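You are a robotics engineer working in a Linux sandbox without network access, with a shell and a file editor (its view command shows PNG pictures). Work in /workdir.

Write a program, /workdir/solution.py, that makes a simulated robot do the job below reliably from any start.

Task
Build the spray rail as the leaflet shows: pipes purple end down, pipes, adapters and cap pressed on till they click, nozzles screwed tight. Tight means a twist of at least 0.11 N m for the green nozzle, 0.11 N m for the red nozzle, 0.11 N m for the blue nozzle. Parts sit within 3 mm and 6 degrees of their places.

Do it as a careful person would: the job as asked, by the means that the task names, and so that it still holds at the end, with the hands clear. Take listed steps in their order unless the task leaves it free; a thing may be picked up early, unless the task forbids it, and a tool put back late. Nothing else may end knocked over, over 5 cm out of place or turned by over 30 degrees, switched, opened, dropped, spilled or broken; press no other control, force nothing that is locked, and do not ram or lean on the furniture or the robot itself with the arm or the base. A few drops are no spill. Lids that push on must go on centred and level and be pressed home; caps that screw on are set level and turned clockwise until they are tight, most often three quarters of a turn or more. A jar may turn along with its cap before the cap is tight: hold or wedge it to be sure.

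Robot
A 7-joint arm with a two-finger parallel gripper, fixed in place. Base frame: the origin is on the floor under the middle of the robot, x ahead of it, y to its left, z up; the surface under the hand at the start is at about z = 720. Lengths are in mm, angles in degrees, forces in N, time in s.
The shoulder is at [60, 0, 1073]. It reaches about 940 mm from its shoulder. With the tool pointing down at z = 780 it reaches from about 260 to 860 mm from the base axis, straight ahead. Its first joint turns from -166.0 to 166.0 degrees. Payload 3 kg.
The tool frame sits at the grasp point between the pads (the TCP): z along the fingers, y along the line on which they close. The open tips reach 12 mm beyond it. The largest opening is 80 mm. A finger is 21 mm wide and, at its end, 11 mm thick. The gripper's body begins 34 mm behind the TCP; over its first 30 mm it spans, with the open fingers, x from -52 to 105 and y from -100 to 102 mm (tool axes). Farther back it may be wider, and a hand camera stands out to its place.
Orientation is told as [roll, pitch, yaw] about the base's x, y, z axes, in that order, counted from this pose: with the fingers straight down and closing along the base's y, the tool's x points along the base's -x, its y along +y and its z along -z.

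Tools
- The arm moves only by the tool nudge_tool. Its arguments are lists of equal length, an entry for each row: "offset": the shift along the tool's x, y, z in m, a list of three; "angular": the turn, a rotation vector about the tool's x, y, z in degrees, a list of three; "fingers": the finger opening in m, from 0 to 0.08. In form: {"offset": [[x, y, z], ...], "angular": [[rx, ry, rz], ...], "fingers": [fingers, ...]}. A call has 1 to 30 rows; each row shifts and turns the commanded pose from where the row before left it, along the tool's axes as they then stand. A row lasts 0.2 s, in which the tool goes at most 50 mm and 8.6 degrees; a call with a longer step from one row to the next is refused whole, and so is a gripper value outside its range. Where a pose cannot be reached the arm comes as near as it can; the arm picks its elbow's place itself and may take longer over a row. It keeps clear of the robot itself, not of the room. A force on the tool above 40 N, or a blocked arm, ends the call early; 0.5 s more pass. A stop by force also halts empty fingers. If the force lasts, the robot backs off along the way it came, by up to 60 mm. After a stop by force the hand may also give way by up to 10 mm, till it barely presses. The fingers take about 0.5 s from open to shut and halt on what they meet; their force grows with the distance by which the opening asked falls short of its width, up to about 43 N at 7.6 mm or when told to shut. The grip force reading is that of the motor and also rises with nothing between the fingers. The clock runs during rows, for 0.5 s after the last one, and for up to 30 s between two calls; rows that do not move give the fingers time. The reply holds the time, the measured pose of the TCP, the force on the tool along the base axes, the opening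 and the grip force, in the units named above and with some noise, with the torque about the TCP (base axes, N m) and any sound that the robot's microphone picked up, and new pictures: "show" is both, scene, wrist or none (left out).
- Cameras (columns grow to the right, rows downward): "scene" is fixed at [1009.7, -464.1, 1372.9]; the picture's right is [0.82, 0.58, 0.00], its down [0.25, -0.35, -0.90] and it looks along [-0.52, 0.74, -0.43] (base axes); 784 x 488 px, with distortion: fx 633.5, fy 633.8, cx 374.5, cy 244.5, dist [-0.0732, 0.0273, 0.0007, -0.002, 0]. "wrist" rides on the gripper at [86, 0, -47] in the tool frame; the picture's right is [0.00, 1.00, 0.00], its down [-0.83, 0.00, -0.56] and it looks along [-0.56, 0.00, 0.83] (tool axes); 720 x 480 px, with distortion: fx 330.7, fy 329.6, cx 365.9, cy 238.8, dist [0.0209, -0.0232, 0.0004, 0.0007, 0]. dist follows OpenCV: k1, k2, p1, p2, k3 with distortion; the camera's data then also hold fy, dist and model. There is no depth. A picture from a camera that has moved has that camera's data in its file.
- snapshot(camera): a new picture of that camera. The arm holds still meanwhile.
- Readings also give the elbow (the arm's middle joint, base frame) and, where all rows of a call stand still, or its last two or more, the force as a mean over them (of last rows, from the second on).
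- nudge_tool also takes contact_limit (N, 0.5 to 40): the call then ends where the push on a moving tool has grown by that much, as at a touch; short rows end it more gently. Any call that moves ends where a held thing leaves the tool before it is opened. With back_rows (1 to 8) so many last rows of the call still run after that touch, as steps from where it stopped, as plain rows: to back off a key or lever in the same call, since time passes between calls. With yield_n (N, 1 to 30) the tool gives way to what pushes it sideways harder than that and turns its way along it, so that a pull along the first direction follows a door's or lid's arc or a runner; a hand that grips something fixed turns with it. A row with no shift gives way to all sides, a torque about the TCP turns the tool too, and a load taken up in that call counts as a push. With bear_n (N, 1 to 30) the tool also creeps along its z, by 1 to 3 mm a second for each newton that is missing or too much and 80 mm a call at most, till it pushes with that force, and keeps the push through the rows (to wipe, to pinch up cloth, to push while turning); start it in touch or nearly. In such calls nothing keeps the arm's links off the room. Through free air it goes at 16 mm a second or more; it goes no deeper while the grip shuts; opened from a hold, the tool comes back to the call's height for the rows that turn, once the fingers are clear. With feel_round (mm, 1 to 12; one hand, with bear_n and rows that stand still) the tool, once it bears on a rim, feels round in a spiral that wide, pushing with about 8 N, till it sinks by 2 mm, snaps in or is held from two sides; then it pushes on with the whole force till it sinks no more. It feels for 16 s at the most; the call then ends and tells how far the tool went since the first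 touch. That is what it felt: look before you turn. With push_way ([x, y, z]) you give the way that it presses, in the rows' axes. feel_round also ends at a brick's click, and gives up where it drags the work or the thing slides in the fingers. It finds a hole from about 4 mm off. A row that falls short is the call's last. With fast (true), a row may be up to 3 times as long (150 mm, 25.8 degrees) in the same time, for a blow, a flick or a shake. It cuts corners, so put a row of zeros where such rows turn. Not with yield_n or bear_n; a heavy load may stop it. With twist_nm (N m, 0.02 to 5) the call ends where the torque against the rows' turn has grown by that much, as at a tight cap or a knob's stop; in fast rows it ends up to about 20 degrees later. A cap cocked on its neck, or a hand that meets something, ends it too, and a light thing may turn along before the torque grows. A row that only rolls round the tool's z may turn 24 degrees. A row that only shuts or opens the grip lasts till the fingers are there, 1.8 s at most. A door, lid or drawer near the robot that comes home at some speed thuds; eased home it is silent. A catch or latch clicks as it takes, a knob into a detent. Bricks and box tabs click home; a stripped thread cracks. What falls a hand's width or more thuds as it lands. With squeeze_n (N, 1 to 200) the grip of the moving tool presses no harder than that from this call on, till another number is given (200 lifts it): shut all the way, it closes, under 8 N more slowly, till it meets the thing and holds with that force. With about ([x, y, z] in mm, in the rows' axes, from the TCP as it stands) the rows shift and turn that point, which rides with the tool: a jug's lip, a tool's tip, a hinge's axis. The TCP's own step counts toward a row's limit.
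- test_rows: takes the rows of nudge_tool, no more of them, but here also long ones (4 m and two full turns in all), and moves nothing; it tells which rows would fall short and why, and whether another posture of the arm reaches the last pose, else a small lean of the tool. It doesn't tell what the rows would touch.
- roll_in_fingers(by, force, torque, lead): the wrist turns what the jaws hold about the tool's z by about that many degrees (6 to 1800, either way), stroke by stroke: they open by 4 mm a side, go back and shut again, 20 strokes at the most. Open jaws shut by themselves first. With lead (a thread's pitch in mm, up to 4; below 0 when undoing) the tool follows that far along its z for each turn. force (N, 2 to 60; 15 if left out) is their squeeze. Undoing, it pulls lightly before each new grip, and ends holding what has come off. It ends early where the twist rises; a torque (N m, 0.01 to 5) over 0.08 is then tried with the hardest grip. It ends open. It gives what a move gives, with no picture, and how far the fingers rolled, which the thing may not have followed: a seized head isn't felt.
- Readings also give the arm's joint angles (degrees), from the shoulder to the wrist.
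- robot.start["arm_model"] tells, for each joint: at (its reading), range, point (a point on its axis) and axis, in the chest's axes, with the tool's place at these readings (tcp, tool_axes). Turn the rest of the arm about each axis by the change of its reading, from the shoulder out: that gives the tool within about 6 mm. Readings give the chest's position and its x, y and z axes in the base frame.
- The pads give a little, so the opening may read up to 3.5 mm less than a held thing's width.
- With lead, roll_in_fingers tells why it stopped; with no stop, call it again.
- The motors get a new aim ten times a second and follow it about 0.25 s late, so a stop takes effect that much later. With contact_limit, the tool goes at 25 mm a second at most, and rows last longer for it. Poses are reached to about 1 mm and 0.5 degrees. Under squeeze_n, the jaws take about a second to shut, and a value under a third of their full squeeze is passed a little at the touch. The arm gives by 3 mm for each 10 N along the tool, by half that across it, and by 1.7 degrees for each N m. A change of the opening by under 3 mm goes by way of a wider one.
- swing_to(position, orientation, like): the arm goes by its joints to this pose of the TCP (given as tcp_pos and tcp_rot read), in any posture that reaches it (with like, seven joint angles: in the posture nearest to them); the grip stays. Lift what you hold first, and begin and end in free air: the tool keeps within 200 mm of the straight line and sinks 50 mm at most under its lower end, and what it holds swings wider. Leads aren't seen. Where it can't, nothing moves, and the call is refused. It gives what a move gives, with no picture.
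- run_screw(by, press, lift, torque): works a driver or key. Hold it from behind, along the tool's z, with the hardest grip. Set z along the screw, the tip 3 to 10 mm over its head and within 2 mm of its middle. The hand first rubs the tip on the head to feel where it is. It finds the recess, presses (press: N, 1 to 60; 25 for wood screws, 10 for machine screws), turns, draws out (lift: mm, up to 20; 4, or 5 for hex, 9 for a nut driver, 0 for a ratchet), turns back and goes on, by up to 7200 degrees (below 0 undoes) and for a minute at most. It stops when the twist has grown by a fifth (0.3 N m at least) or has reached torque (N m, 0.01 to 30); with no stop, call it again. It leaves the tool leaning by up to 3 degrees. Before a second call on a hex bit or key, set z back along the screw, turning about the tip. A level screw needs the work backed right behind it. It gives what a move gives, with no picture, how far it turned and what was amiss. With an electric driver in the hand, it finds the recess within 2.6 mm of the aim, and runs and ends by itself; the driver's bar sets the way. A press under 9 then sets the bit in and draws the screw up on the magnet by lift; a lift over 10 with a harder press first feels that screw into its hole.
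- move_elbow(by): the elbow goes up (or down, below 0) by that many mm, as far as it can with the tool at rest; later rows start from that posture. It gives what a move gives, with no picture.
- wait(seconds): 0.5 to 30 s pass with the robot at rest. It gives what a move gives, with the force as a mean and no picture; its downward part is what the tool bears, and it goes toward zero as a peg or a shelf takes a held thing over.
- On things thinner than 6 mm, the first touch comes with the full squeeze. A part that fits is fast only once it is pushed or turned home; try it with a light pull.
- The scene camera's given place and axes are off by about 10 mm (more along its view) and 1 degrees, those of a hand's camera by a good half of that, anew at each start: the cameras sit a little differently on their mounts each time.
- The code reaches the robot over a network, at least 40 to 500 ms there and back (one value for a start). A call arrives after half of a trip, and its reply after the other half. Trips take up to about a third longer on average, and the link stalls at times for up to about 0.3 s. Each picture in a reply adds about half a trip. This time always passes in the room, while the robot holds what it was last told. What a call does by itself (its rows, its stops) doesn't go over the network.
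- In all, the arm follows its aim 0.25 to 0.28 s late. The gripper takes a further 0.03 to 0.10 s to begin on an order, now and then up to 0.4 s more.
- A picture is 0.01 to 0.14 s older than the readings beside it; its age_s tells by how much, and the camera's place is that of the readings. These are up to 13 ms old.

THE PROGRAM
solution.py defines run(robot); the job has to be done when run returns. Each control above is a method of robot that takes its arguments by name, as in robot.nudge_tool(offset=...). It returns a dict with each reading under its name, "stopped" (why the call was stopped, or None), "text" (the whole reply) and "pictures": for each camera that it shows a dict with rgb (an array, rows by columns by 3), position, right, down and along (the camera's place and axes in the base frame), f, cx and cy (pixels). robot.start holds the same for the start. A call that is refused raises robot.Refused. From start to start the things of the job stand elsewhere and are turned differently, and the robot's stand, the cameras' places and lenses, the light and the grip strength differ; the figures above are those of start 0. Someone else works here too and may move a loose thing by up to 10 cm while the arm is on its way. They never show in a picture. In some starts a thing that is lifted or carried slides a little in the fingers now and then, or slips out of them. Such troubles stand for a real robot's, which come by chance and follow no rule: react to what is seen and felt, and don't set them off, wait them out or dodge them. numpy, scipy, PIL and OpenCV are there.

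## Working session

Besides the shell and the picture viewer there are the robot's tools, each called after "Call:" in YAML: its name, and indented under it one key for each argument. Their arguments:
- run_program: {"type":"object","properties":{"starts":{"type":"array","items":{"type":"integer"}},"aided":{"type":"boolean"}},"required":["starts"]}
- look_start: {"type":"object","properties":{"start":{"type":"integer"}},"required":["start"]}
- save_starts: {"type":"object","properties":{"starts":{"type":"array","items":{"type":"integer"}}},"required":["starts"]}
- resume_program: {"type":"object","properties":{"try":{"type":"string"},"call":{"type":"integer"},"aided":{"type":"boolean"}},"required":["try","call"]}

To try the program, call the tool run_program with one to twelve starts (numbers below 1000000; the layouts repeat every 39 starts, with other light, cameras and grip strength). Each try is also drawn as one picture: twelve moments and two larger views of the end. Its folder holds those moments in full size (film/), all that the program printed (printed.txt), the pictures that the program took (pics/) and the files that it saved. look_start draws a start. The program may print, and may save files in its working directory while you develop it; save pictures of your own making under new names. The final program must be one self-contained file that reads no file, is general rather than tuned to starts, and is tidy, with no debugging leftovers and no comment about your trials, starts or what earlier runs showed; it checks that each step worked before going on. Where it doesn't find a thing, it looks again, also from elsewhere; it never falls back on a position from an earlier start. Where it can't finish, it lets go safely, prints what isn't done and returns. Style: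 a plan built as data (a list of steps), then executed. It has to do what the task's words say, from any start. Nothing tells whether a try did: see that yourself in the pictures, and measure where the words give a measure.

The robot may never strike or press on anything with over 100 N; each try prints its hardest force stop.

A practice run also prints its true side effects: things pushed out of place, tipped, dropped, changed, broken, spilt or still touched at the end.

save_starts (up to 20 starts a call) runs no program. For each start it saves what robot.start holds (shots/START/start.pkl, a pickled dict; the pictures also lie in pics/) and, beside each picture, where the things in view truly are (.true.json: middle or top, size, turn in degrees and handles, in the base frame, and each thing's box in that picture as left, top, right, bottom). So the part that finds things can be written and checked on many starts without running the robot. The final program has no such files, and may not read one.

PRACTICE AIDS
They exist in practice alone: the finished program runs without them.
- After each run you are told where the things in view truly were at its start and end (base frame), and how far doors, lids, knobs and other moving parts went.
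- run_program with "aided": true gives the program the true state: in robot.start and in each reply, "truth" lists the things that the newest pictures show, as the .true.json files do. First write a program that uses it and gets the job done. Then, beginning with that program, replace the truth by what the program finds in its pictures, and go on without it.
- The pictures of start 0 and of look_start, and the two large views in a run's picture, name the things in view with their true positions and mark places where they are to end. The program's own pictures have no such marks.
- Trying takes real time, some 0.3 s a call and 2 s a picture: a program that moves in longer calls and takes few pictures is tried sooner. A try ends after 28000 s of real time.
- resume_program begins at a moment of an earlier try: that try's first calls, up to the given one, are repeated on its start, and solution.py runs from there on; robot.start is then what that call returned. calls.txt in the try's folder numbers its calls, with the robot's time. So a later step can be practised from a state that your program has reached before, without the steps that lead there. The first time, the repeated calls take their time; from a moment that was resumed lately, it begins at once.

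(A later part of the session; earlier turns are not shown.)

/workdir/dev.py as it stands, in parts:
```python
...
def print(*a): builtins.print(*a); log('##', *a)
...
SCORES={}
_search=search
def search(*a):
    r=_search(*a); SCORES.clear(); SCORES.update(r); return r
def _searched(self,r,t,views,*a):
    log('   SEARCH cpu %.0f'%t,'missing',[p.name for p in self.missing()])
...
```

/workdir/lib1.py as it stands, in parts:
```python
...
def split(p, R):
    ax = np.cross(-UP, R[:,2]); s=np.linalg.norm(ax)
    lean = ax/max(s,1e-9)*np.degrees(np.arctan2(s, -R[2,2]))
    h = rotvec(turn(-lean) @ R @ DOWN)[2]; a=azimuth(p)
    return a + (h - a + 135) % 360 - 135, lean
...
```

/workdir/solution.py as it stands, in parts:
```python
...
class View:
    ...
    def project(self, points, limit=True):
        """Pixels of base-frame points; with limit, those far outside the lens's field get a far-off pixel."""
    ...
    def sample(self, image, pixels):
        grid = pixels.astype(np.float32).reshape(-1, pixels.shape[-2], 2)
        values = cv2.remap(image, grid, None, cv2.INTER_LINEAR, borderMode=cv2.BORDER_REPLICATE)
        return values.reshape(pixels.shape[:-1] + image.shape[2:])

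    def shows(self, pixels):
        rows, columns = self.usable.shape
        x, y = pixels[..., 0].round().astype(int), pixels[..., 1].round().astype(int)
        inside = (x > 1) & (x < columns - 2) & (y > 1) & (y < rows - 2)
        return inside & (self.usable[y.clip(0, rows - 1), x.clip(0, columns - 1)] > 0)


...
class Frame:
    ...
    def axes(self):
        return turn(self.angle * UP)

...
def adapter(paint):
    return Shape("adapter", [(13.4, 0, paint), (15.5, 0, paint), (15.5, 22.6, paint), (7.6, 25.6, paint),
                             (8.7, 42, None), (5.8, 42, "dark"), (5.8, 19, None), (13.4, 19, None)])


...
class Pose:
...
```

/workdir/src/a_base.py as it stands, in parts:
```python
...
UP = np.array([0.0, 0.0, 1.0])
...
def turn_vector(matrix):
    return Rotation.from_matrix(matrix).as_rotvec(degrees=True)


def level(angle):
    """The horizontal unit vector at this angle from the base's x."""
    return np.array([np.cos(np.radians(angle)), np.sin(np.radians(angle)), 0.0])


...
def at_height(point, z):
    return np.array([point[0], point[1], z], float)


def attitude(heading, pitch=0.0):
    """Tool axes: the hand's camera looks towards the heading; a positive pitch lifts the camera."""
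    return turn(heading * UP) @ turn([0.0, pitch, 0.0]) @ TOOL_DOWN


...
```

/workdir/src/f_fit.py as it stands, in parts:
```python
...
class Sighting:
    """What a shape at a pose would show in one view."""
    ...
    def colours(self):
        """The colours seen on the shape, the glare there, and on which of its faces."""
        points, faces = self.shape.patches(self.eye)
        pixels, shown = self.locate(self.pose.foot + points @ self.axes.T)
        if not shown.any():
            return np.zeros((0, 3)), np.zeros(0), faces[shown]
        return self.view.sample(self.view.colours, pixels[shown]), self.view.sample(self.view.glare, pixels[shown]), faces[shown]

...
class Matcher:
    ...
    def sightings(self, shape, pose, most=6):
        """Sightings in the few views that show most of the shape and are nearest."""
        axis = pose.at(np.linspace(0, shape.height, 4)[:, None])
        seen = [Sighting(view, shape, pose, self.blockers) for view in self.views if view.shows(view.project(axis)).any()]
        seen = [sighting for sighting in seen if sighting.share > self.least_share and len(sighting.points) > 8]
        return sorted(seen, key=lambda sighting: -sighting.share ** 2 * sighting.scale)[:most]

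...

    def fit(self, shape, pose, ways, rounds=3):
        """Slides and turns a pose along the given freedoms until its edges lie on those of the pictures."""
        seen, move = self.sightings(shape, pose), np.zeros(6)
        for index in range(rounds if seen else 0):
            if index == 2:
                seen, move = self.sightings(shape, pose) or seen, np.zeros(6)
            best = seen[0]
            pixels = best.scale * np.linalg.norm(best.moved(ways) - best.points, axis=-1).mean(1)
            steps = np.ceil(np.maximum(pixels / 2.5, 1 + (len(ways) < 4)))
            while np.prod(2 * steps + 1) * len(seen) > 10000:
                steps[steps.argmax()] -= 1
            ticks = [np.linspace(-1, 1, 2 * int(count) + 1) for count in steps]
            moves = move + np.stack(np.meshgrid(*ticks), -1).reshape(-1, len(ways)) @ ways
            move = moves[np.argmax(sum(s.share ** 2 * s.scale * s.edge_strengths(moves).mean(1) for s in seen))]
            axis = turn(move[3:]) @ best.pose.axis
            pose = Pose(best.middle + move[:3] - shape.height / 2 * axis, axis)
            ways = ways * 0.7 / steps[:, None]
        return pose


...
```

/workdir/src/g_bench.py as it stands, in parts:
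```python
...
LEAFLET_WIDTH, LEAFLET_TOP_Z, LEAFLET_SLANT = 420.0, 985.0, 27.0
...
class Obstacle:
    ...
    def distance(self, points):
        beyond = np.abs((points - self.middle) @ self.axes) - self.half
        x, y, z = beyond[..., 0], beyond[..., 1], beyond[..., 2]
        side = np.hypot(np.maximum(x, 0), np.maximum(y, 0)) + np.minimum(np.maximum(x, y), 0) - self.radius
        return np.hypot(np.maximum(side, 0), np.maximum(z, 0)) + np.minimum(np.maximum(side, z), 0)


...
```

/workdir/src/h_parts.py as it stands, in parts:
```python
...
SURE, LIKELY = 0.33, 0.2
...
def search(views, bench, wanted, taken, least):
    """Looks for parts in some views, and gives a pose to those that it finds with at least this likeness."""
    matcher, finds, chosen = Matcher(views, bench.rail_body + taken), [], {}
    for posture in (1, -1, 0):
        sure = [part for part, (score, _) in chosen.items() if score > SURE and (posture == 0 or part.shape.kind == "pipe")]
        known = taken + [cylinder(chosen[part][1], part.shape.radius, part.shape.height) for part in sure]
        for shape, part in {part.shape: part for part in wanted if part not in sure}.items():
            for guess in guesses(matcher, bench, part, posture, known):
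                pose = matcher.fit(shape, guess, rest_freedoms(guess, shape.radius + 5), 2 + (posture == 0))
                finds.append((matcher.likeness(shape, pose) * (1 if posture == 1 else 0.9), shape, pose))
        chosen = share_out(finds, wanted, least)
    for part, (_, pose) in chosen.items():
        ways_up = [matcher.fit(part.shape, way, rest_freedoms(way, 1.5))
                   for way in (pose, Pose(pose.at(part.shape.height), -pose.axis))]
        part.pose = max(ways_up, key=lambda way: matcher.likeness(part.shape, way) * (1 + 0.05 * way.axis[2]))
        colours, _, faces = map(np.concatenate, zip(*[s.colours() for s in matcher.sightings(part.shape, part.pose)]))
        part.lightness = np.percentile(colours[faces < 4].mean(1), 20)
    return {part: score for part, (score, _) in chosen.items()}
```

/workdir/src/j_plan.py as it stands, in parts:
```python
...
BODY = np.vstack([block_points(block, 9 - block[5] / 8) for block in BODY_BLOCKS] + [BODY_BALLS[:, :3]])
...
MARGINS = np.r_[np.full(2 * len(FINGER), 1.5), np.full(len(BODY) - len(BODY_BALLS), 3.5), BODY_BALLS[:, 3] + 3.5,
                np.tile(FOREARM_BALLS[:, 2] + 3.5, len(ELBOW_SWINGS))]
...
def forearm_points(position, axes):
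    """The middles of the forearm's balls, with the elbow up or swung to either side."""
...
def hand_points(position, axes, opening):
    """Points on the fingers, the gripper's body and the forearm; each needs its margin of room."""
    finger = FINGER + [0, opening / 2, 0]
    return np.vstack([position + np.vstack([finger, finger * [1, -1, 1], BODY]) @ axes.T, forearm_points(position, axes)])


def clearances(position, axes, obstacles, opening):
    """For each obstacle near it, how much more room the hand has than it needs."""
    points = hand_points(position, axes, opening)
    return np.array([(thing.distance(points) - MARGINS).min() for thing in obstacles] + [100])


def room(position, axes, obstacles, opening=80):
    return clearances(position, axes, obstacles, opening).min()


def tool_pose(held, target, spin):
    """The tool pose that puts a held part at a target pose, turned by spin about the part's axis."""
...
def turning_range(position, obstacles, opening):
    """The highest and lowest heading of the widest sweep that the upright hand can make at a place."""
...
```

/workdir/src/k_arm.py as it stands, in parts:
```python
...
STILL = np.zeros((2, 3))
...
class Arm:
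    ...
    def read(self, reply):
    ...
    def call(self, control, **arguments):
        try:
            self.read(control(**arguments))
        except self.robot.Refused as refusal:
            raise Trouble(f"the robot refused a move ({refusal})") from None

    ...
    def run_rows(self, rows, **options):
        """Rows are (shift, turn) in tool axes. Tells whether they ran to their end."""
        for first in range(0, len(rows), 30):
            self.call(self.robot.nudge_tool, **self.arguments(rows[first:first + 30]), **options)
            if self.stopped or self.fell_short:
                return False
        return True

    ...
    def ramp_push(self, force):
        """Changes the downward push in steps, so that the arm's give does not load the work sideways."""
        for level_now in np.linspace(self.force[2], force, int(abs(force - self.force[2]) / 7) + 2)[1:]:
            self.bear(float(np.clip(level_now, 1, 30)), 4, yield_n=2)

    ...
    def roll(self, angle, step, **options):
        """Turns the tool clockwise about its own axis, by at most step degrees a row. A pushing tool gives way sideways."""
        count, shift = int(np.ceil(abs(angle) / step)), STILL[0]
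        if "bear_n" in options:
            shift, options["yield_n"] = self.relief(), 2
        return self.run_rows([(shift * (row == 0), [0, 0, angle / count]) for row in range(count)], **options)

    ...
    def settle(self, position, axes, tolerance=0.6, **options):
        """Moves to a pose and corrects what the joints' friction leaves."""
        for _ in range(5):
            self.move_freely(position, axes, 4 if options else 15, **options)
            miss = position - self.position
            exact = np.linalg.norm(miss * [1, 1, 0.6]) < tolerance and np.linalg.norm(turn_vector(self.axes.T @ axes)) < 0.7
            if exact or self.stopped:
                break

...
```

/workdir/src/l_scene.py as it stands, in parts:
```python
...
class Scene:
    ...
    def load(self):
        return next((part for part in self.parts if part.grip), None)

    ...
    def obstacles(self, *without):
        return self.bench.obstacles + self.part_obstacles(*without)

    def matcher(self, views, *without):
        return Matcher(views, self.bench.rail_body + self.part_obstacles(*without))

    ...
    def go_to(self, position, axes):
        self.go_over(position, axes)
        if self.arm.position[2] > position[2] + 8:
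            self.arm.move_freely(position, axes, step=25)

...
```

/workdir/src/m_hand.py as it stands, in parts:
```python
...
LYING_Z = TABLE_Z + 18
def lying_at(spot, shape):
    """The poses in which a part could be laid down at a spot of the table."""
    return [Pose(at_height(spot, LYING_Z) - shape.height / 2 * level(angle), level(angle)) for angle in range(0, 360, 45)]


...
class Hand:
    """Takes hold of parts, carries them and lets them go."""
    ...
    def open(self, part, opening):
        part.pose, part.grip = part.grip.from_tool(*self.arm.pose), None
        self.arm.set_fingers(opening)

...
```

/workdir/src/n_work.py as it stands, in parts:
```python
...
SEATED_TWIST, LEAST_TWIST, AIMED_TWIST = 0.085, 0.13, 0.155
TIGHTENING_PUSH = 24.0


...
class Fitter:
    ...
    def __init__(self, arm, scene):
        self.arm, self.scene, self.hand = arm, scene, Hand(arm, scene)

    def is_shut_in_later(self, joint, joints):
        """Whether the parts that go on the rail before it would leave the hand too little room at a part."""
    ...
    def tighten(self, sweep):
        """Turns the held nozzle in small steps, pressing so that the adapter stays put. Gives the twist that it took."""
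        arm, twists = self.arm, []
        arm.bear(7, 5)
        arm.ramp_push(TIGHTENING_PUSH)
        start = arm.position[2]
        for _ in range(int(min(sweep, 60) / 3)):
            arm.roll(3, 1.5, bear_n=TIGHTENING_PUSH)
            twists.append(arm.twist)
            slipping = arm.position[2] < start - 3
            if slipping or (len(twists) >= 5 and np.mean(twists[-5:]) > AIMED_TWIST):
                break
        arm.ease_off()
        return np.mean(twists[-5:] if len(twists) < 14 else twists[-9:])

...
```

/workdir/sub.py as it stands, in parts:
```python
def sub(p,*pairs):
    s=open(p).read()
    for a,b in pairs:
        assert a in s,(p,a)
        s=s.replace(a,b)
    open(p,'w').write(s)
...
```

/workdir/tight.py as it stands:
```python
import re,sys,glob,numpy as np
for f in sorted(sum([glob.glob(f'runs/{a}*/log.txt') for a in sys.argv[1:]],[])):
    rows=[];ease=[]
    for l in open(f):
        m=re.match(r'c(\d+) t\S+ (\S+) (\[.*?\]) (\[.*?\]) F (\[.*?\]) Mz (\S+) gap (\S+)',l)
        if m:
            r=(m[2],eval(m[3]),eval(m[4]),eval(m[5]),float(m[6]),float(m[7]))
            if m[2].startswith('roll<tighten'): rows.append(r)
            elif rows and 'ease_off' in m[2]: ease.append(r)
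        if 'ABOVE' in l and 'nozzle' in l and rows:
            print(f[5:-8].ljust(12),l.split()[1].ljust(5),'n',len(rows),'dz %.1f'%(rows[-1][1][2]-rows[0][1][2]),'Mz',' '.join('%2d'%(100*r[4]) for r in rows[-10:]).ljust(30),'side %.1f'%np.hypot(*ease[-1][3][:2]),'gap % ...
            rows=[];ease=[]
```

```bash
cd /workdir; python tight.py 031 029 | cut -c1-170
```

```text
029_start15  red   n 8 dz -0.2 Mz  5 12 11 13 16 18 18 22        side 0.9 gap 23.7-23.7 tilt 0 err [-0.8, 0.6, 0.3]
029_start15  blue  n 8 dz -0.7 Mz  6  8 12 15 17 16 17 16        side 0.8 gap 23.8-24.1 tilt 0 err [-0.0, 0.5, 0.3]
029_start15  green n 9 dz -1.1 Mz  7 12 14 12 16 13 18 15 22     side 0.2 gap 23.9-24.1 tilt 0 err [-1.5, 1.1, 0.3]
029_start18  red   n 7 dz 0.0 Mz  5 10 15 14 17 14 18           side 0.7 gap 23.6-23.7 tilt 0 err [-0.5, 0.2, 0.3]
029_start18  blue  n 6 dz -0.1 Mz  8 13 12 19 20 14              side 1.1 gap 23.8-24.0 tilt 0 err [-0.7, -0.5, 0.3]
029_start18  green n 10 dz -0.2 Mz  5 11 10 12 10 17 14 18 11 21  side 1.2 gap 23.8-23.8 tilt 0 err [-1.3, -0.4, 0.3]
029_start20  red   n 7 dz -0.3 Mz  8 11 14 14 20 18 16           side 0.9 gap 23.8-23.8 tilt 0 err [-0.7, -0.3, 0.3]
029_start20  blue  n 9 dz -0.2 Mz 12  7 12  4 13 18 20 18 18     side 0.8 gap 23.6-23.7 tilt 0 err [0.3, -0.0, 0.3]
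029_start20  green n 7 dz 0.0 Mz 11 12 11 17 16 20 14           side 0.4 gap 23.6-23.6 tilt 0 err [0.2, -0.1, 0.3]
029_start21  red   n 9 dz -1.1 Mz 10 14 12 12 15 16 16 18 19     side 1.9 gap 23.5-24.0 tilt 0 err [-0.3, -1.1, 0.3]
029_start21  blue  n 6 dz -0.6 Mz 12 13 14 20 17 19              side 1.2 gap 23.9-23.9 tilt 0 err [-0.6, -0.9, 0.3]
029_start21  green n 7 dz -0.1 Mz 11 13 11 12 16 18 22           side 1.8 gap 23.6-23.6 tilt 0 err [0.3, 0.0, 0.3]
029_start22  red   n 16 dz -1.1 Mz 14 15 10 18 13 15 15 12 19 18  side 2.8 gap 24.1-24.1 tilt 0 err [-0.7, 0.9, 0.3]
029_start22  blue  n 9 dz -1.2 Mz 10 14 16  6 14 16 14 19 17     side 0.8 gap 23.9-24.0 tilt 0 err [-0.6, 1.1, 0.3]
029_start22  green n 7 dz -0.7 Mz  3  8 11 11 18 17 25           side 1.3 gap 24.1-24.1 tilt 0 err [-0.8, 1.1, 0.3]
029_start6   red   n 7 dz -0.2 Mz  5 10 14 14 16 18 20           side 0.6 gap 24.1-24.1 tilt 0 err [-0.6, 0.0, 0.3]
029_start6   blue  n 8 dz -0.3 Mz  9  8  9 10 17 20 18 18        side 0.8 gap 23.6-23.6 tilt 0 err [-0.7, 0.0, 0.3]
029_start6   green n 8 dz -0.1 Mz  9  9 12 15 13 14 20 18        side 0.9 gap 24.0-24.0 tilt 0 err [-0.8, -0.4, 0.3]
031_start13  red   n 7 dz 0.0 Mz  7 10 12 19  8 21 18           side 1.6 gap 23.7-23.7 tilt 0 err [0.5, 1.1, 0.3]
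031_start13  blue  n 8 dz -0.1 Mz  8  8 10 10 18 18 16 19        side 0.7 gap 23.9-23.9 tilt 0 err [-0.2, -0.2, 0.3]
031_start13  green n 9 dz -0.1 Mz  9  8 11 12 17 16 17 14 14     side 0.2 gap 24.0-24.2 tilt 0 err [-0.4, -0.3, 0.3]
031_start19  red   n 17 dz -0.1 Mz 15 12 11 12  7 15 18 16 18 15  side 1.0 gap 23.7-24.3 tilt 0 err [-0.7, 0.7, 0.3]
031_start19  blue  n 8 dz -0.1 Mz  3 16 13 18 15 14 12 20        side 1.3 gap 24.2-24.2 tilt 0 err [-0.6, -0.6, 0.3]
031_start19  green n 8 dz -6.1 Mz 10  8 11 13 20 18 14  6        side 1.7 gap 23.6-24.1 tilt 0 err [0.2, 1.1, 0.3]
031_start23  red   n 12 dz -0.9 Mz  9 14  8 17 12 14 16 17 17 17  side 1.1 gap 24.0-24.0 tilt 0 err [-0.3, -0.1, 0.3]
031_start23  blue  n 11 dz -1.8 Mz 10 10 11 12  5 19 14 18 17 21  side 0.6 gap 23.7-23.8 tilt 0 err [1.5, 0.8, 0.3]
031_start23  green n 11 dz -0.7 Mz  3  9 10 13 12 19 17 13 16 19  side 1.1 gap 23.3-23.7 tilt 0 err [0.5, 1.2, 0.3]
031_start24  red   n 7 dz -0.4 Mz  9 11 11 13 20 19 19           side 0.5 gap 24.2-24.2 tilt 0 err [-0.1, -0.1, 0.3]
031_start24  blue  n 9 dz -1.1 Mz  6  6 11 15 20 16 15 11 18     side 0.6 gap 23.6-23.8 tilt 0 err [0.3, 0.9, 0.3]
031_start24  green n 7 dz -0.3 Mz 11  9 18 13 17 20 16           side 1.7 gap 23.8-23.8 tilt 0 err [-1.1, 1.2, 0.3]
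031_start25  red   n 10 dz 0.1 Mz 11 15 10 13 13 12 19 17 16 19  side 0.4 gap 23.8-23.9 tilt 0 err [0.0, -0.1, 0.3]
031_start25  blue  n 6 dz 0.0 Mz 13 13 17 16 18 15              side 0.1 gap 23.6-23.6 tilt 0 err [-0.2, 0.4, 0.3]
031_start25  green n 6 dz 0.0 Mz  5 11 13 17 15 23              side 0.3 gap 23.5-23.6 tilt 0 err [-0.0, 0.6, 0.3]
031_start26  red   n 9 dz -1.4 Mz 11 10  9  1 11 20 16 26 16     side 1.4 gap 23.7-24.1 tilt 0 err [-0.5, 0.2, 0.3]
031_start26  blue  n 7 dz -1.0 Mz 10  9 16 20 12 13 19           side 2.9 gap 23.8-24.1 tilt 0 err [-0.1, -0.1, 0.3]
031_start26  green n 5 dz -0.2 Mz 17  8 15 15 27                 side 1.1 gap 23.7-23.8 tilt 0 err [0.2, 0.9, 0.3]
031_start27  red   n 10 dz -2.3 Mz  4  8  7  9 12 13 15 13 19 16  side 0.8 gap 23.9-24.0 tilt 0 err [0.1, 0.6, 0.3]
031_start27  blue  n 6 dz -0.3 Mz  4 16 13 14 16 20              side 0.8 gap 23.9-23.9 tilt 0 err [-1.0, 0.3, 0.3]
031_start27  green n 10 dz -1.1 Mz  7 11 14 15 16 10 17 17 16 20  side 0.3 gap 23.5-24.2 tilt 0 err [-0.0, -0.5, 0.3]
031_start41  red   n 8 dz -1.2 Mz 10 15 12 16 15 13 17 18        side 1.3 gap 23.9-24.1 tilt 0 err [0.4, -0.3, 0.3]
031_start41  blue  n 8 dz -0.2 Mz  8 10 11 11 18 15 17 18        side 1.2 gap 24.0-24.1 tilt 0 err [-0.2, 0.0, 0.3]
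031_start41  green n 8 dz -0.1 Mz  8 10 10 15 12 19 20 16        side 0.8 gap 23.9-23.9 tilt 0 err [0.5, -0.3, 0.3]
```

```bash
cd /workdir; for d in runs/02[6-9]_* runs/031_*; do echo "$d: $(grep -h '^##' $d/log.txt | cut -c4-90 | tr '\n' '|')"; done | cut -c1-420; df -h /workdir | tail -1
```

```text
runs/026_start7: red nozzle: it did not go in|The spray rail is built.|
runs/027_start11: grey adapter: it does not sit properly in the fingers|grey adapter: it does not sit properly in the fingers|The spray rail is built.|
runs/027_start12: The spray rail is built.|
runs/027_start13: short riser: something has been moved|short riser: it cannot be taken in a grip that suits its place|short riser: the hand has no room to take it|short riser: the hand has no room to take it|short riser: the hand has no room to take it|short riser: the hand has no room to take it|Stopped: the short riser could not be fitted|Not done: short riser, long riser, stub pipe, medium riser, purple adapter, 
runs/027_start14: The spray rail is built.|
runs/027_start5: black adapter: there is no open way across the bench|black adapter: there is no open way across the bench|black adapter: there is no open way across the bench|black adapter: there is no open way across the bench|black adapter: there is no open way across the bench|black adapter: there is no open way across the bench|Stopped: the black adapter could not be fitted|Not done: black adapter, grey adapter,
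runs/027_start6: purple adapter: the hand has no room to take it|purple adapter: the hand has no room to take it|purple adapter: the hand has no room to take it|purple adapter: the hand has no room to take it|purple adapter: the hand has no room to take it|purple adapter: the hand has no room to take it|purple adapter: the hand has no room to take it|purple adapter: the hand has no room to take it|Stopped: the purple
runs/027_start8: The spray rail is built.|
runs/027_start9: stub pipe: the arm was stopped on its way (stopped in row 2: the held thing left the to|stub pipe: the hand has no room to take it|stub pipe: the hand has no room to take it|stub pipe: the hand has no room to take it|stub pipe: the hand has no room to take it|stub pipe: the hand has no room to take it|Stopped: the stub pipe could not be fitted|Not done: stub pipe, medium riser, purple adapter, black 
runs/028_start1: The spray rail is built.|
runs/028_start13: short riser: something has been moved|short riser: it cannot be taken in a grip that suits its place|short riser: it cannot be taken in a grip that suits its place|short riser: it cannot be taken in a grip that suits its place|short riser: it cannot be taken in a grip that suits its place|short riser: it cannot be taken in a grip that suits its place|Stopped: the short riser could not be fitted|Not 
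runs/028_start15: medium riser: something has been moved|medium riser: something has been moved|medium riser: something has been moved|medium riser: something has been moved|medium riser: something has been moved|medium riser: something has been moved|Stopped: the medium riser could not be fitted|Not done: medium riser, purple adapter, black adapter, grey adapter, first screen, seco|
runs/028_start16: green nozzle: something has been moved|The spray rail is built.|
runs/028_start17: The spray rail is built.|
runs/028_start5: stub pipe: something has been moved|The spray rail is built.|
runs/028_start6: Stopped: the first screen could not be fitted|Not done: first screen, second screen, third screen, red nozzle, blue nozzle, green noz|
runs/028_start9: The spray rail is built.|
runs/029_start13: short riser: the arm could not reach a place|short riser: it did not come up freely|Stopped: the arm could not reach a place|Not done: short riser, long riser, stub pipe, medium riser, purple adapter, black adapt|
runs/029_start15: The spray rail is built.|
runs/029_start18: second screen: something has been moved|blue nozzle: something has been moved|The spray rail is built.|
runs/029_start19: short riser: the arm was stopped on its way (stopped in row 1: the held thing left the |short riser: the arm could not reach a place|Stopped: the arm could not reach a place|Not done: short riser, long riser, stub pipe, medium riser, purple adapter, black adapt|
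runs/029_start20: The spray rail is built.|
runs/029_start21: The spray rail is built.|
runs/029_start22: first screen: something has been moved|The spray rail is built.|
runs/029_start6: The spray rail is built.|
runs/031_start13: The spray rail is built.|
runs/031_start19: grey adapter: the arm was stopped on its way (stopped in row 4: the held thing left the|The spray rail is built.|
runs/031_start23: The spray rail is built.|
runs/031_start24: The spray rail is built.|
runs/031_start25: The spray rail is built.|
runs/031_start26: purple adapter: something has been moved|The spray rail is built.|
runs/031_start27: The spray rail is built.|
runs/031_start41: second screen: something has been moved|The spray rail is built.|
/dev/vda        252G  4.3G   77G   6% /
```

```bash
cd /workdir; cat > moved.py <<'EOF'
import glob,pickle,sys,numpy as np
for d in sorted(sum([glob.glob(f'runs/{a}*_start*') for a in sys.argv[1:]],[])):
    first={};out={}
    for f in sorted(glob.glob(d+'/v*.pkl')):
        s=pickle.load(open(f,'rb'))
        for t in s['truth'] or []:
            n=t['name']
            if any(k in n for k in ('riser','adapter','nozzle','cap','stub')) and 'board' not in n or (n.startswith('screen') or 'filter' in n) and 'board' not in n: continue
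            c=np.array(t.get('centre',t.get('top',[0,0,0])),float)
            first.setdefault(n,c)
            out[n]=max(out.get(n,0),np.linalg.norm(c-first[n]))
    print(d[5:],{k:round(v) for k,v in out.items() if v>1.5}, len(out))
print(list(first))
EOF
python moved.py 027 028 029 031
```

```text
027_start11 {'yellow screen': 520} 5
027_start12 {'yellow screen': 490} 5
027_start13 {'yellow screen': 203} 6
027_start14 {'yellow screen': 332} 5
027_start5 {'yellow screen': 352} 5
027_start6 {'yellow screen': 297} 6
027_start8 {'yellow screen': 519} 6
027_start9 {'yellow screen': 208} 6
028_start1 {'yellow screen': 410} 6
028_start13 {'yellow screen': 203} 6
028_start15 {'yellow screen': 364} 6
028_start16 {'yellow screen': 420} 7
028_start17 {'yellow screen': 531} 5
028_start5 {'yellow screen': 463} 5
028_start6 {'yellow screen': 297} 5
028_start9 {'yellow screen': 360} 6
029_start13 {'yellow screen': 203} 6
029_start15 {'yellow screen': 364} 6
029_start18 {'yellow screen': 475} 6
029_start19 {'yellow screen': 137} 7
029_start20 {'yellow screen': 373} 6
029_start21 {'yellow screen': 480} 5
029_start22 {'yellow screen': 394} 5
029_start6 {'yellow screen': 413} 7
031_start13 {'yellow screen': 404} 7
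031_start19 {'yellow screen': 373} 7
031_start23 {'yellow screen': 415} 6
031_start24 {'yellow screen': 404} 5
031_start25 {'yellow screen': 378} 6
031_start26 {'yellow screen': 597} 7
031_start27 {'yellow screen': 521} 6
031_start41 {'yellow screen': 504} 5
['yellow screen', 'spray rail leaflet', 'peg board', 'screen board', 'blue tape spool']
```

```bash
cd /workdir; python - <<'EOF'
import glob,json,numpy as np,collections
for d in sorted(glob.glob('shots/*'),key=lambda s:int(s.split('/')[1])):
    things={}
    for f in glob.glob(d+'/pics/*.true.json'):
        j=json.load(open(f))
        L=j if isinstance(j,list) else j.get('things',j)
        for t in L: things[t['name']]=t
    print(d,[(n,t.get('centre'),t.get('size')) for n,t in things.items() if not any(k in n for k in ('riser','adapter','nozzle','flush cap','stub','screen','leaflet','board'))])
EOF
```

```text
shots/0 []
shots/1 [('blue tape spool', [760.0, 117.0, 728.0], [52.0, 52.0, 16.0])]
shots/2 []
shots/3 []
shots/4 []
shots/5 []
shots/6 []
shots/7 []
shots/8 []
shots/9 []
shots/10 []
shots/11 []
shots/12 []
shots/13 []
shots/14 []
shots/15 []
shots/16 []
shots/17 []
shots/18 []
shots/19 []
shots/20 []
shots/21 []
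shots/22 []
shots/23 []
shots/24 [('blue tape spool', [795.0, 11.0, 728.0], [52.0, 52.0, 16.0])]
shots/25 []
shots/26 []
shots/27 []
shots/28 []
```

```bash
cd /workdir; cat > others.py <<'EOF'
import glob,pickle,sys,numpy as np
for d in sorted(sum([glob.glob(f'runs/{a}*_start*') for a in sys.argv[1:]],[])):
    seen={}
    for f in sorted(glob.glob(d+'/v*.pkl'))[:14]:
        s=pickle.load(open(f,'rb'))
        for t in s['truth'] or []:
            n=t['name']
            if any(k in n for k in ('riser','adapter','nozzle','flush cap','stub','screen','leaflet','peg board')): continue
            seen[n]=t
    try:
        B=pickle.load(open(d+'/bench.pk','rb')); m,a=B['rail']
    except Exception: continue
    e=np.array([np.cos(np.radians(a)),np.sin(np.radians(a))]); f=np.array([-e[1],e[0]])
    print(d[5:],[(n,t['size'],'uv',round((np.array(t['centre'][:2])-m[:2])@e),round((np.array(t['centre'][:2])-m[:2])@f),'r',round(np.hypot(*t['centre'][:2]))) for n,t in seen.items()])
EOF
python others.py 02 031
```

```text
Traceback (most recent call last):
  File "/workdir/others.py", line 14, in <module>
    print(d[5:],[(n,t['size'],'uv',round((np.array(t['centre'][:2])-m[:2])@e),round((np.array(t['centre'][:2])-m[:2])@f),'r',round(np.hypot(*t['centre'][:2]))) for n,t in seen.items()])
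                    ~^^^^^^^^
KeyError: 'size'
```

```bash
cd /workdir; sed -i "s/t\['size'\]/t.get('size')/" others.py; python others.py 02 031
```

```text
020_start1 [('blue tape spool', [52.0, 52.0, 16.0], 'uv', 535, -45, 'r', 769), ('brown mailer left inner wall', None, 'uv', 623, -153, 'r', 746)]
020_start2 [('blue tape spool', [52.0, 52.0, 16.0], 'uv', 535, -45, 'r', 870)]
020_start4 [('blue tape spool', [52.0, 52.0, 16.0], 'uv', 535, -45, 'r', 730)]
021_start1 [('blue tape spool', [52.0, 52.0, 16.0], 'uv', 535, -45, 'r', 769)]
022_start1 [('blue tape spool', [52.0, 52.0, 16.0], 'uv', 535, -45, 'r', 769)]
023_start1 [('blue tape spool', [52.0, 52.0, 16.0], 'uv', 535, -45, 'r', 769)]
024_start1 [('blue tape spool', [52.0, 52.0, 16.0], 'uv', 535, -45, 'r', 769), ('brown mailer left inner wall', None, 'uv', 623, -153, 'r', 746)]
024_start2 []
024_start4 [('blue tape spool', [52.0, 52.0, 16.0], 'uv', 535, -45, 'r', 730), ('brown mailer left inner wall', None, 'uv', 623, -153, 'r', 713)]
025_start0 [('blue tape spool', [52.0, 52.0, 16.0], 'uv', 535, -45, 'r', 809)]
025_start10 [('blue tape spool', [52.0, 52.0, 16.0], 'uv', 535, -45, 'r', 879)]
025_start28 [('blue tape spool', [52.0, 52.0, 16.0], 'uv', 534, -45, 'r', 799)]
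025_start3 [('blue tape spool', [52.0, 52.0, 16.0], 'uv', 535, -46, 'r', 809), ('brown mailer left inner wall', None, 'uv', 624, -153, 'r', 782)]
025_start5 [('blue tape spool', [52.0, 52.0, 16.0], 'uv', 535, -46, 'r', 879)]
025_start7 [('blue tape spool', [52.0, 52.0, 16.0], 'uv', 535, -46, 'r', 870)]
026_start7 [('blue tape spool', [52.0, 52.0, 16.0], 'uv', 535, -46, 'r', 870)]
027_start11 [('blue tape spool', [52.0, 52.0, 16.0], 'uv', 535, -45, 'r', 799)]
027_start12 [('blue tape spool', [52.0, 52.0, 16.0], 'uv', 535, -45, 'r', 832)]
027_start13 [('blue tape spool', [52.0, 52.0, 16.0], 'uv', 535, -46, 'r', 730)]
027_start14 [('blue tape spool', [52.0, 52.0, 16.0], 'uv', 534, -46, 'r', 769)]
027_start5 [('blue tape spool', [52.0, 52.0, 16.0], 'uv', 535, -46, 'r', 879)]
027_start6 [('blue tape spool', [52.0, 52.0, 16.0], 'uv', 535, -44, 'r', 671)]
027_start8 [('blue tape spool', [52.0, 52.0, 16.0], 'uv', 535, -46, 'r', 741), ('brown mailer left inner wall', None, 'uv', 623, -154, 'r', 711)]
027_start9 [('blue tape spool', [52.0, 52.0, 16.0], 'uv', 535, -45, 'r', 741), ('brown mailer left inner wall', None, 'uv', 624, -153, 'r', 711)]
028_start1 [('blue tape spool', [52.0, 52.0, 16.0], 'uv', 535, -45, 'r', 769), ('brown mailer left inner wall', None, 'uv', 623, -153, 'r', 746)]
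028_start13 [('blue tape spool', [52.0, 52.0, 16.0], 'uv', 535, -46, 'r', 730)]
028_start15 [('blue tape spool', [52.0, 52.0, 16.0], 'uv', 536, -44, 'r', 839), ('brown mailer left inner wall', None, 'uv', 624, -152, 'r', 817)]
028_start16 [('blue tape spool', [52.0, 52.0, 16.0], 'uv', 535, -45, 'r', 730)]
028_start17 [('blue tape spool', [52.0, 52.0, 16.0], 'uv', 534, -45, 'r', 769)]
028_start5 [('blue tape spool', [52.0, 52.0, 16.0], 'uv', 535, -46, 'r', 879)]
028_start6 [('blue tape spool', [52.0, 52.0, 16.0], 'uv', 535, -45, 'r', 671)]
028_start9 [('blue tape spool', [52.0, 52.0, 16.0], 'uv', 535, -45, 'r', 741), ('brown mailer left inner wall', None, 'uv', 624, -153, 'r', 711)]
029_start13 [('blue tape spool', [52.0, 52.0, 16.0], 'uv', 535, -46, 'r', 730), ('brown mailer left inner wall', None, 'uv', 623, -153, 'r', 713)]
029_start15 [('blue tape spool', [52.0, 52.0, 16.0], 'uv', 536, -44, 'r', 839), ('brown mailer left inner wall', None, 'uv', 624, -153, 'r', 817)]
029_start18 [('blue tape spool', [52.0, 52.0, 16.0], 'uv', 535, -45, 'r', 730), ('brown mailer left inner wall', None, 'uv', 623, -152, 'r', 713)]
029_start19 [('blue tape spool', [52.0, 52.0, 16.0], 'uv', 534, -45, 'r', 769)]
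029_start20 [('blue tape spool', [52.0, 52.0, 16.0], 'uv', 535, -45, 'r', 671), ('brown mailer left inner wall', None, 'uv', 623, -153, 'r', 640)]
029_start21 []
029_start22 [('blue tape spool', [52.0, 52.0, 16.0], 'uv', 535, -46, 'r', 809)]
029_start6 [('blue tape spool', [52.0, 52.0, 16.0], 'uv', 535, -45, 'r', 671), ('red washer tin', [46.0, 46.0, 16.0], 'uv', 615, -5, 'r', 749)]
031_start13 [('blue tape spool', [52.0, 52.0, 16.0], 'uv', 535, -45, 'r', 730), ('brown mailer left inner wall', None, 'uv', 623, -152, 'r', 713)]
031_start19 [('blue tape spool', [52.0, 52.0, 16.0], 'uv', 535, -44, 'r', 769), ('brown mailer left inner wall', None, 'uv', 623, -152, 'r', 746)]
031_start23 [('blue tape spool', [52.0, 52.0, 16.0], 'uv', 534, -45, 'r', 879)]
031_start24 [('blue tape spool', [52.0, 52.0, 16.0], 'uv', 534, -45, 'r', 795)]
031_start25 [('blue tape spool', [52.0, 52.0, 16.0], 'uv', 534, -46, 'r', 714), ('brown mailer left inner wall', None, 'uv', 622, -154, 'r', 677)]
031_start26 [('blue tape spool', [52.0, 52.0, 16.0], 'uv', 535, -46, 'r', 799), ('brown mailer left inner wall', None, 'uv', 623, -153, 'r', 784)]
031_start27 [('blue tape spool', [52.0, 52.0, 16.0], 'uv', 534, -46, 'r', 799), ('brown mailer left inner wall', None, 'uv', 623, -152, 'r', 784)]
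031_start41 [('blue tape spool', [52.0, 52.0, 16.0], 'uv', 534, -46, 'r', 870)]
```

```bash
cd /workdir; awk 'length>120 {print FILENAME":"FNR": "length}' src/*.py | wc -l; awk 'length>120 {print FILENAME":"FNR":"$0}' src/*.py; for f in src/*.py; do echo "$f head:[$(head -1 $f | cut -c1-20)] tail-blank:$(tail -3 $f | grep -c '^$')"; done
```

```text
24
src/a_base.py:83:    """How far the hand stays bent down from the forearm, less what a lean to the side needs. Below 0 the wrist flips."""
src/f_fit.py:70:        return self.view.sample(self.view.colours, pixels[shown]), self.view.sample(self.view.glare, pixels[shown]), faces[shown]
src/f_fit.py:98:        seen = [Sighting(view, shape, pose, self.blockers) for view in self.views if view.shows(view.project(axis)).any()]
src/g_bench.py:82:    middle = middle + best_axes[:, 2] * (LEAFLET_TOP_Z - 60 * np.sin(np.radians(LEAFLET_SLANT)) - middle[2]) / best_axes[2, 2]
src/h_parts.py:80:        rise = {1: height, 0: shape.radius - shape.taper * (shape.height - 2 - height), -1: shape.height - height}[posture]
src/h_parts.py:107:        sure = [part for part, (score, _) in chosen.items() if score > SURE and (posture == 0 or part.shape.kind == "pipe")]
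src/j_plan.py:6:BODY_BALLS = np.array([(0, 56, -78.5, 55), (0, -54, -84, 53.5), (0, -80, -112, 16), (40, 40, -132, 32), (58, 58, -132, 28)]
src/j_plan.py:37:    return np.vstack([position + np.vstack([finger, finger * [1, -1, 1], BODY]) @ axes.T, forearm_points(position, axes)])
src/k_arm.py:16:    turning = abs(change[3]) + np.linalg.norm(change[4:]) + abs(change[0]) * np.radians(np.linalg.norm([first[4:], last[4:]]))
src/k_arm.py:96:        return self.run_rows([first] + [STILL] * (rows - 1), bear_n=force, push_way=(-UP @ self.axes).tolist(), **options)
src/k_arm.py:108:        """Turns the tool clockwise about its own axis, by at most step degrees a row. A pushing tool gives way sideways."""
src/k_arm.py:126:        self.call(self.robot.swing_to, position=easy.tolist(), orientation=[0, 0, outward], like=[outward, -25, 0, 140, 0, 70, 0])
src/k_arm.py:147:            exact = np.linalg.norm(miss * [1, 1, 0.6]) < tolerance and np.linalg.norm(turn_vector(self.axes.T @ axes)) < 0.7
src/l_scene.py:65:        """Ways to above a pose, the best first: higher than any loose part, wherever that is; then closer or roundabout."""
src/l_scene.py:201:        cost = np.maximum(130 - space, 0) - 0.1 * np.minimum(space, 250) + np.maximum(stretch - 90, 0) + 0.05 * np.linalg.norm(places - near, axis=1)
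src/m_hand.py:9:    return [Pose(at_height(spot, LYING_Z) - shape.height / 2 * level(angle), level(angle)) for angle in range(0, 360, 45)]
src/m_hand.py:31:        return any(np.linalg.norm(stance.position - position) < 15 and np.linalg.norm(turn_vector(axes.T @ stance.axes)) < 15
src/m_hand.py:110:        for trust, shifts, turns in ((1.0, [1.2 * across], []), (0.9, [12 * along], []), (0.75, [12 * along], [12 * pivot]),
src/m_hand.py:176:        for target in [Pose(spot, UP) for spot in spots] + [rest for spot in spots for rest in lying_at(spot, part.shape)]:
src/m_hand.py:188:                near = [other for other in others if room(stance.position, stance.axes, other.obstacles(), stance.opening) < 0]
src/n_work.py:138:        """Presses a pipe, an adapter or the cap on till it clicks. One that binds is let go, so that it can right itself."""
src/n_work.py:158:        self.scene.go_to(part.top + 20 * UP, attitude(turning_range(part.top + 12 * UP, self.scene.obstacles(part), 3)[0] - 15))
src/n_work.py:216:        """Turns the held nozzle in small steps, pressing so that the adapter stays put. Gives the twist that it took."""
src/n_work.py:307:    """For each step, the joint that it makes. A nozzle's seat is counted from the screen, but it goes on the adapter."""
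src/a_base.py head:["""Builds the spray ] tail-blank:2
src/b_view.py head:[# ------------------] tail-blank:2
src/c_rail.py head:[# ------------------] tail-blank:2
src/d_calib.py head:[# ------------------] tail-blank:2
src/e_shape.py head:[# ------------------] tail-blank:0
src/f_fit.py head:[# ------------------] tail-blank:2
src/g_bench.py head:[# ------------------] tail-blank:2
src/h_parts.py head:[# ------------------] tail-blank:1
src/j_plan.py head:[# ------------------] tail-blank:2
src/k_arm.py head:[# ------------------] tail-blank:2
src/l_scene.py head:[# ------------------] tail-blank:2
src/m_hand.py head:[# ------------------] tail-blank:2
src/n_work.py head:[# ------------------] tail-blank:0
```

```bash
cd /workdir; cp -r src /tmp/src_before_tidy; python - <<'EOF'
from sub import sub
sub('src/a_base.py',
 ('"""How far the hand stays bent down from the forearm, less what a lean to the side needs. Below 0 the wrist flips."""',
  '"""How far the hand stays bent down from the forearm, less what a sideways lean needs. Below 0 the wrist flips."""'))
sub('src/f_fit.py',
 ('''        return self.view.sample(self.view.colours, pixels[shown]), self.view.sample(self.view.glare, pixels[shown]), faces[shown]
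''','''        colours, glare = (self.view.sample(image, pixels[shown]) for image in (self.view.colours, self.view.glare))
        return colours, glare, faces[shown]
'''),
 ('''        seen = [Sighting(view, shape, pose, self.blockers) for view in self.views if view.shows(view.project(axis)).any()]
''','''        views = [view for view in self.views if view.shows(view.project(axis)).any()]
        seen = [Sighting(view, shape, pose, self.blockers) for view in views]
'''))
sub('src/g_bench.py',
 ('''    middle = middle + best_axes[:, 2] * (LEAFLET_TOP_Z - 60 * np.sin(np.radians(LEAFLET_SLANT)) - middle[2]) / best_axes[2, 2]
''','''    top_z = LEAFLET_TOP_Z - 60 * np.sin(np.radians(LEAFLET_SLANT))
    middle = middle + best_axes[:, 2] * (top_z - middle[2]) / best_axes[2, 2]
'''))
sub('src/h_parts.py',
 ('''        rise = {1: height, 0: shape.radius - shape.taper * (shape.height - 2 - height), -1: shape.height - height}[posture]
''','''        lying_rise = shape.radius - shape.taper * (shape.height - 2 - height)
        rise = {1: height, 0: lying_rise, -1: shape.height - height}[posture]
'''),
 ('''        sure = [part for part, (score, _) in chosen.items() if score > SURE and (posture == 0 or part.shape.kind == "pipe")]
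''','''        sure = [part for part, (score, _) in chosen.items()
                if score > SURE and (posture == 0 or part.shape.kind == "pipe")]
'''),
 ('''        colours, _, faces = map(np.concatenate, zip(*[s.colours() for s in matcher.sightings(part.shape, part.pose)]))
        part.lightness = np.percentile(colours[faces < 4].mean(1), 20)
    return {part: score for part, (score, _) in chosen.items()}

''','''        part.lightness = matcher.lightness(part.shape, part.pose)


'''))
sub('src/f_fit.py',
 ('''    def fit(self, shape, pose, ways, rounds=3):''','''    def lightness(self, shape, pose):
        """How light the outside of a shape looks, leaving aside where it shines."""
        seen = [sighting.colours() for sighting in self.sightings(shape, pose)]
        lights = [light for colours, _, faces in seen for light in colours[faces < 4].mean(1)]
        return np.percentile(lights, 20) if lights else 0.0

    def fit(self, shape, pose, ways, rounds=3):'''))
sub('src/j_plan.py',
 ('''BODY_BALLS = np.array([(0, 56, -78.5, 55), (0, -54, -84, 53.5), (0, -80, -112, 16), (40, 40, -132, 32), (58, 58, -132, 28)]
                      + [(0, 0, z, 56) for z in range(-115, -290, -25)])
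''','''BODY_BALLS = np.array([(0, 56, -78.5, 55), (0, -54, -84, 53.5), (0, -80, -112, 16), (40, 40, -132, 32),
                       (58, 58, -132, 28), *[(0, 0, z, 56) for z in range(-115, -290, -25)]])
'''),
 ('''    return np.vstack([position + np.vstack([finger, finger * [1, -1, 1], BODY]) @ axes.T, forearm_points(position, axes)])
''','''    gripper = position + np.vstack([finger, finger * [1, -1, 1], BODY]) @ axes.T
    return np.vstack([gripper, forearm_points(position, axes)])
'''),
 ('''def clearances(position, axes, obstacles, opening):
    """For each obstacle near it, how much more room the hand has than it needs."""
    points = hand_points(position, axes, opening)
    return np.array([(thing.distance(points) - MARGINS).min() for thing in obstacles] + [100])


def room(position, axes, obstacles, opening=80):
    return clearances(position, axes, obstacles, opening).min()
''','''def room(position, axes, obstacles, opening=80):
    """How much more room the hand has among some obstacles than it needs."""
    points = hand_points(position, axes, opening)
    return min([(thing.distance(points) - MARGINS).min() for thing in obstacles] + [100])
'''))
sub('src/k_arm.py',
 ('''    turning = abs(change[3]) + np.linalg.norm(change[4:]) + abs(change[0]) * np.radians(np.linalg.norm([first[4:], last[4:]]))
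''','''    swaying = abs(change[0]) * np.radians(np.linalg.norm([first[4:], last[4:]]))
    turning = abs(change[3]) + np.linalg.norm(change[4:]) + swaying
'''),
 ('''        return self.run_rows([first] + [STILL] * (rows - 1), bear_n=force, push_way=(-UP @ self.axes).tolist(), **options)
''','''        down = (-UP @ self.axes).tolist()
        return self.run_rows([first] + [STILL] * (rows - 1), bear_n=force, push_way=down, **options)
'''),
 ('"""Turns the tool clockwise about its own axis, by at most step degrees a row. A pushing tool gives way sideways."""',
  '"""Turns the tool clockwise about its axis, step degrees a row at most. A pushing tool gives way sideways."""'),
 ('''        self.call(self.robot.swing_to, position=easy.tolist(), orientation=[0, 0, outward], like=[outward, -25, 0, 140, 0, 70, 0])
''','''        usual = [outward, -25, 0, 140, 0, 70, 0]
        self.call(self.robot.swing_to, position=easy.tolist(), orientation=[0, 0, outward], like=usual)
'''),
 ('''            miss = position - self.position
            exact = np.linalg.norm(miss * [1, 1, 0.6]) < tolerance and np.linalg.norm(turn_vector(self.axes.T @ axes)) < 0.7
            if exact or self.stopped:
''','''            miss = np.linalg.norm((position - self.position) * [1, 1, 0.6])
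            if (miss < tolerance and turn_between(self.axes, axes) < 0.7) or self.stopped:
'''))
sub('src/a_base.py',
 ('''def level(angle):''','''def turn_between(axes, other_axes):
    return np.linalg.norm(turn_vector(axes.T @ other_axes))


def level(angle):'''))
sub('src/l_scene.py',
 ('"""Ways to above a pose, the best first: higher than any loose part, wherever that is; then closer or roundabout."""',
  '"""Ways to above a pose, the best first: higher than any loose part could be; then closer or roundabout."""'),
 ('''        cost = np.maximum(130 - space, 0) - 0.1 * np.minimum(space, 250) + np.maximum(stretch - 90, 0) + 0.05 * np.linalg.norm(places - near, axis=1)
''','''        crowding = np.maximum(130 - space, 0) - 0.1 * np.minimum(space, 250)
        cost = crowding + np.maximum(stretch - 90, 0) + 0.05 * np.linalg.norm(places - near, axis=1)
'''))
sub('src/m_hand.py',
 ('''    return [Pose(at_height(spot, LYING_Z) - shape.height / 2 * level(angle), level(angle)) for angle in range(0, 360, 45)]
''','''    middle = at_height(spot, LYING_Z)
    return [Pose(middle - shape.height / 2 * level(angle), level(angle)) for angle in range(0, 360, 45)]
'''),
 ('''np.linalg.norm(turn_vector(axes.T @ stance.axes)) < 15''','''turn_between(axes, stance.axes) < 15'''),
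 ('''        for trust, shifts, turns in ((1.0, [1.2 * across], []), (0.9, [12 * along], []), (0.75, [12 * along], [12 * pivot]),
                                     (0.62, [10 * across, 16 * along], [30 * pivot])):
''','''        slides = [(1.0, [1.2 * across], []), (0.9, [12 * along], []), (0.75, [12 * along], [12 * pivot]),
                  (0.62, [10 * across, 16 * along], [30 * pivot])]
        for trust, shifts, turns in slides:
'''),
 ('''        for target in [Pose(spot, UP) for spot in spots] + [rest for spot in spots for rest in lying_at(spot, part.shape)]:
''','''        rests = [rest for spot in spots for rest in lying_at(spot, part.shape)]
        for target in [Pose(spot, UP) for spot in spots] + rests:
'''),
 ('''                near = [other for other in others if room(stance.position, stance.axes, other.obstacles(), stance.opening) < 0]
''','''                near = [other for other in others
                        if room(stance.position, stance.axes, other.obstacles(), stance.opening) < 0]
'''))
sub('src/n_work.py',
 ('"""Presses a pipe, an adapter or the cap on till it clicks. One that binds is let go, so that it can right itself."""',
  '"""Presses a pipe, an adapter or the cap on till it clicks. One that binds is let go to right itself."""'),
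 ('''        self.scene.go_to(part.top + 20 * UP, attitude(turning_range(part.top + 12 * UP, self.scene.obstacles(part), 3)[0] - 15))
''','''        heading, _ = turning_range(part.top + 12 * UP, self.scene.obstacles(part), 3)
        self.scene.go_to(part.top + 20 * UP, attitude(heading - 15))
'''),
 ('"""Turns the held nozzle in small steps, pressing so that the adapter stays put. Gives the twist that it took."""',
  '"""Turns the held nozzle in small steps, pressing so that the adapter stays put. Gives the twist reached."""'),
 ('''"""For each step, the joint that it makes. A nozzle's seat is counted from the screen, but it goes on the adapter."""''',
  '''"""For each step, the joint that it makes. A nozzle's seat is counted from the screen; it goes on the adapter."""'''),
 ('''TIGHTENING_PUSH = 24.0
''','''LEAST_PUSH, MOST_PUSH = 16.0, 24.0
'''),
 ('''        self.arm, self.scene, self.hand = arm, scene, Hand(arm, scene)
''','''        self.arm, self.scene, self.hand = arm, scene, Hand(arm, scene)
        self.push = MOST_PUSH
'''),
 ('''        arm.ramp_push(TIGHTENING_PUSH)''','''        arm.ramp_push(self.push)'''),
 ('''            arm.roll(3, 1.5, bear_n=TIGHTENING_PUSH)
            twists.append(arm.twist)
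            slipping = arm.position[2] < start - 3
            if slipping or (len(twists) >= 5 and np.mean(twists[-5:]) > AIMED_TWIST):
                break
''','''            arm.roll(3, 1.5, bear_n=self.push)
            twists.append(arm.twist)
            if arm.position[2] < start - 3:
                self.push = max(self.push - 3, LEAST_PUSH)
                break
            if len(twists) >= 5 and np.mean(twists[-5:]) > AIMED_TWIST:
                break
'''))
for f in ('e_shape',):
    p=f'src/{f}.py'; s=open(p).read().rstrip('\n')+'\n\n\n'; open(p,'w').write(s)
sub('dev.py',
 ('''_search=search
def search(*a):
    r=_search(*a); SCORES.clear(); SCORES.update(r); return r
''','''_share=share_out
def share_out(*a):
    r=_share(*a); SCORES.clear(); SCORES.update({p:s for p,(s,_) in r.items()}); return r
'''))
EOF
grep -n "clearances" -r *.py src | grep -v solution.py; awk 'length>120 {print FILENAME":"FNR":"$0}' src/*.py; ./build.sh; cat dry.py | head -50
```

```text
why.py:15:                cl=clearances(pos,ax,obs,w); k=cl.argmin(); pts=hand_points(pos,ax,w); i=(obs[k].distance(pts)-MARGINS).argmin()
# offline dry run of the planning, with parts teleported
from devlib import *
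def dry(d):
    sc,parts=load_scene(d); F=Fitter(sc.arm,sc); H=F.hand; out=[]
    def take(part,grip,stance):
        if lean_of(stance.axes)>12: out.append('%s lean %.0f reach %.0f'%(part.name,lean_of(stance.axes),reach_margin(stance.position,stance.axes)))
        part.pose=None; part.grip=grip
    def set_down(part,target,stance,easing): part.pose=Pose(at_height(target.foot,720+part.shape.radius*(target.tilt>45)),target.axis); part.grip=None; out.append('[moved %s]'%part.name)
    H.take=take; H.lift=lambda:None; H.set_down=set_down; sc.find=lambda *a:None; F.recover=lambda j:None; F.free_hand=lambda:None
    joints=joints_of(PLAN,parts,sc.bench); t=time.time()
    for j in joints: F.persist(F.keep_in_reach,j,joints,1)
    out.append('|')
    for j in joints:
        k=j.part.shape.kind
        try: H.fetch(j.part,Pose(j.seat.at({'screen':8,'nozzle':4.4}.get(k,0)),UP),MOST_LEAN[k])
        except Trouble as e: out.append('FAIL %s %s'%(j.part.name,e))
        j.part.pose,j.part.grip,j.part.fitted=j.seat,None,True
    print(d,'%.0fs'%(time.time()-t),'; '.join(out))
if __name__=='__main__':
    for d in sys.argv[1:]: dry(d)
```

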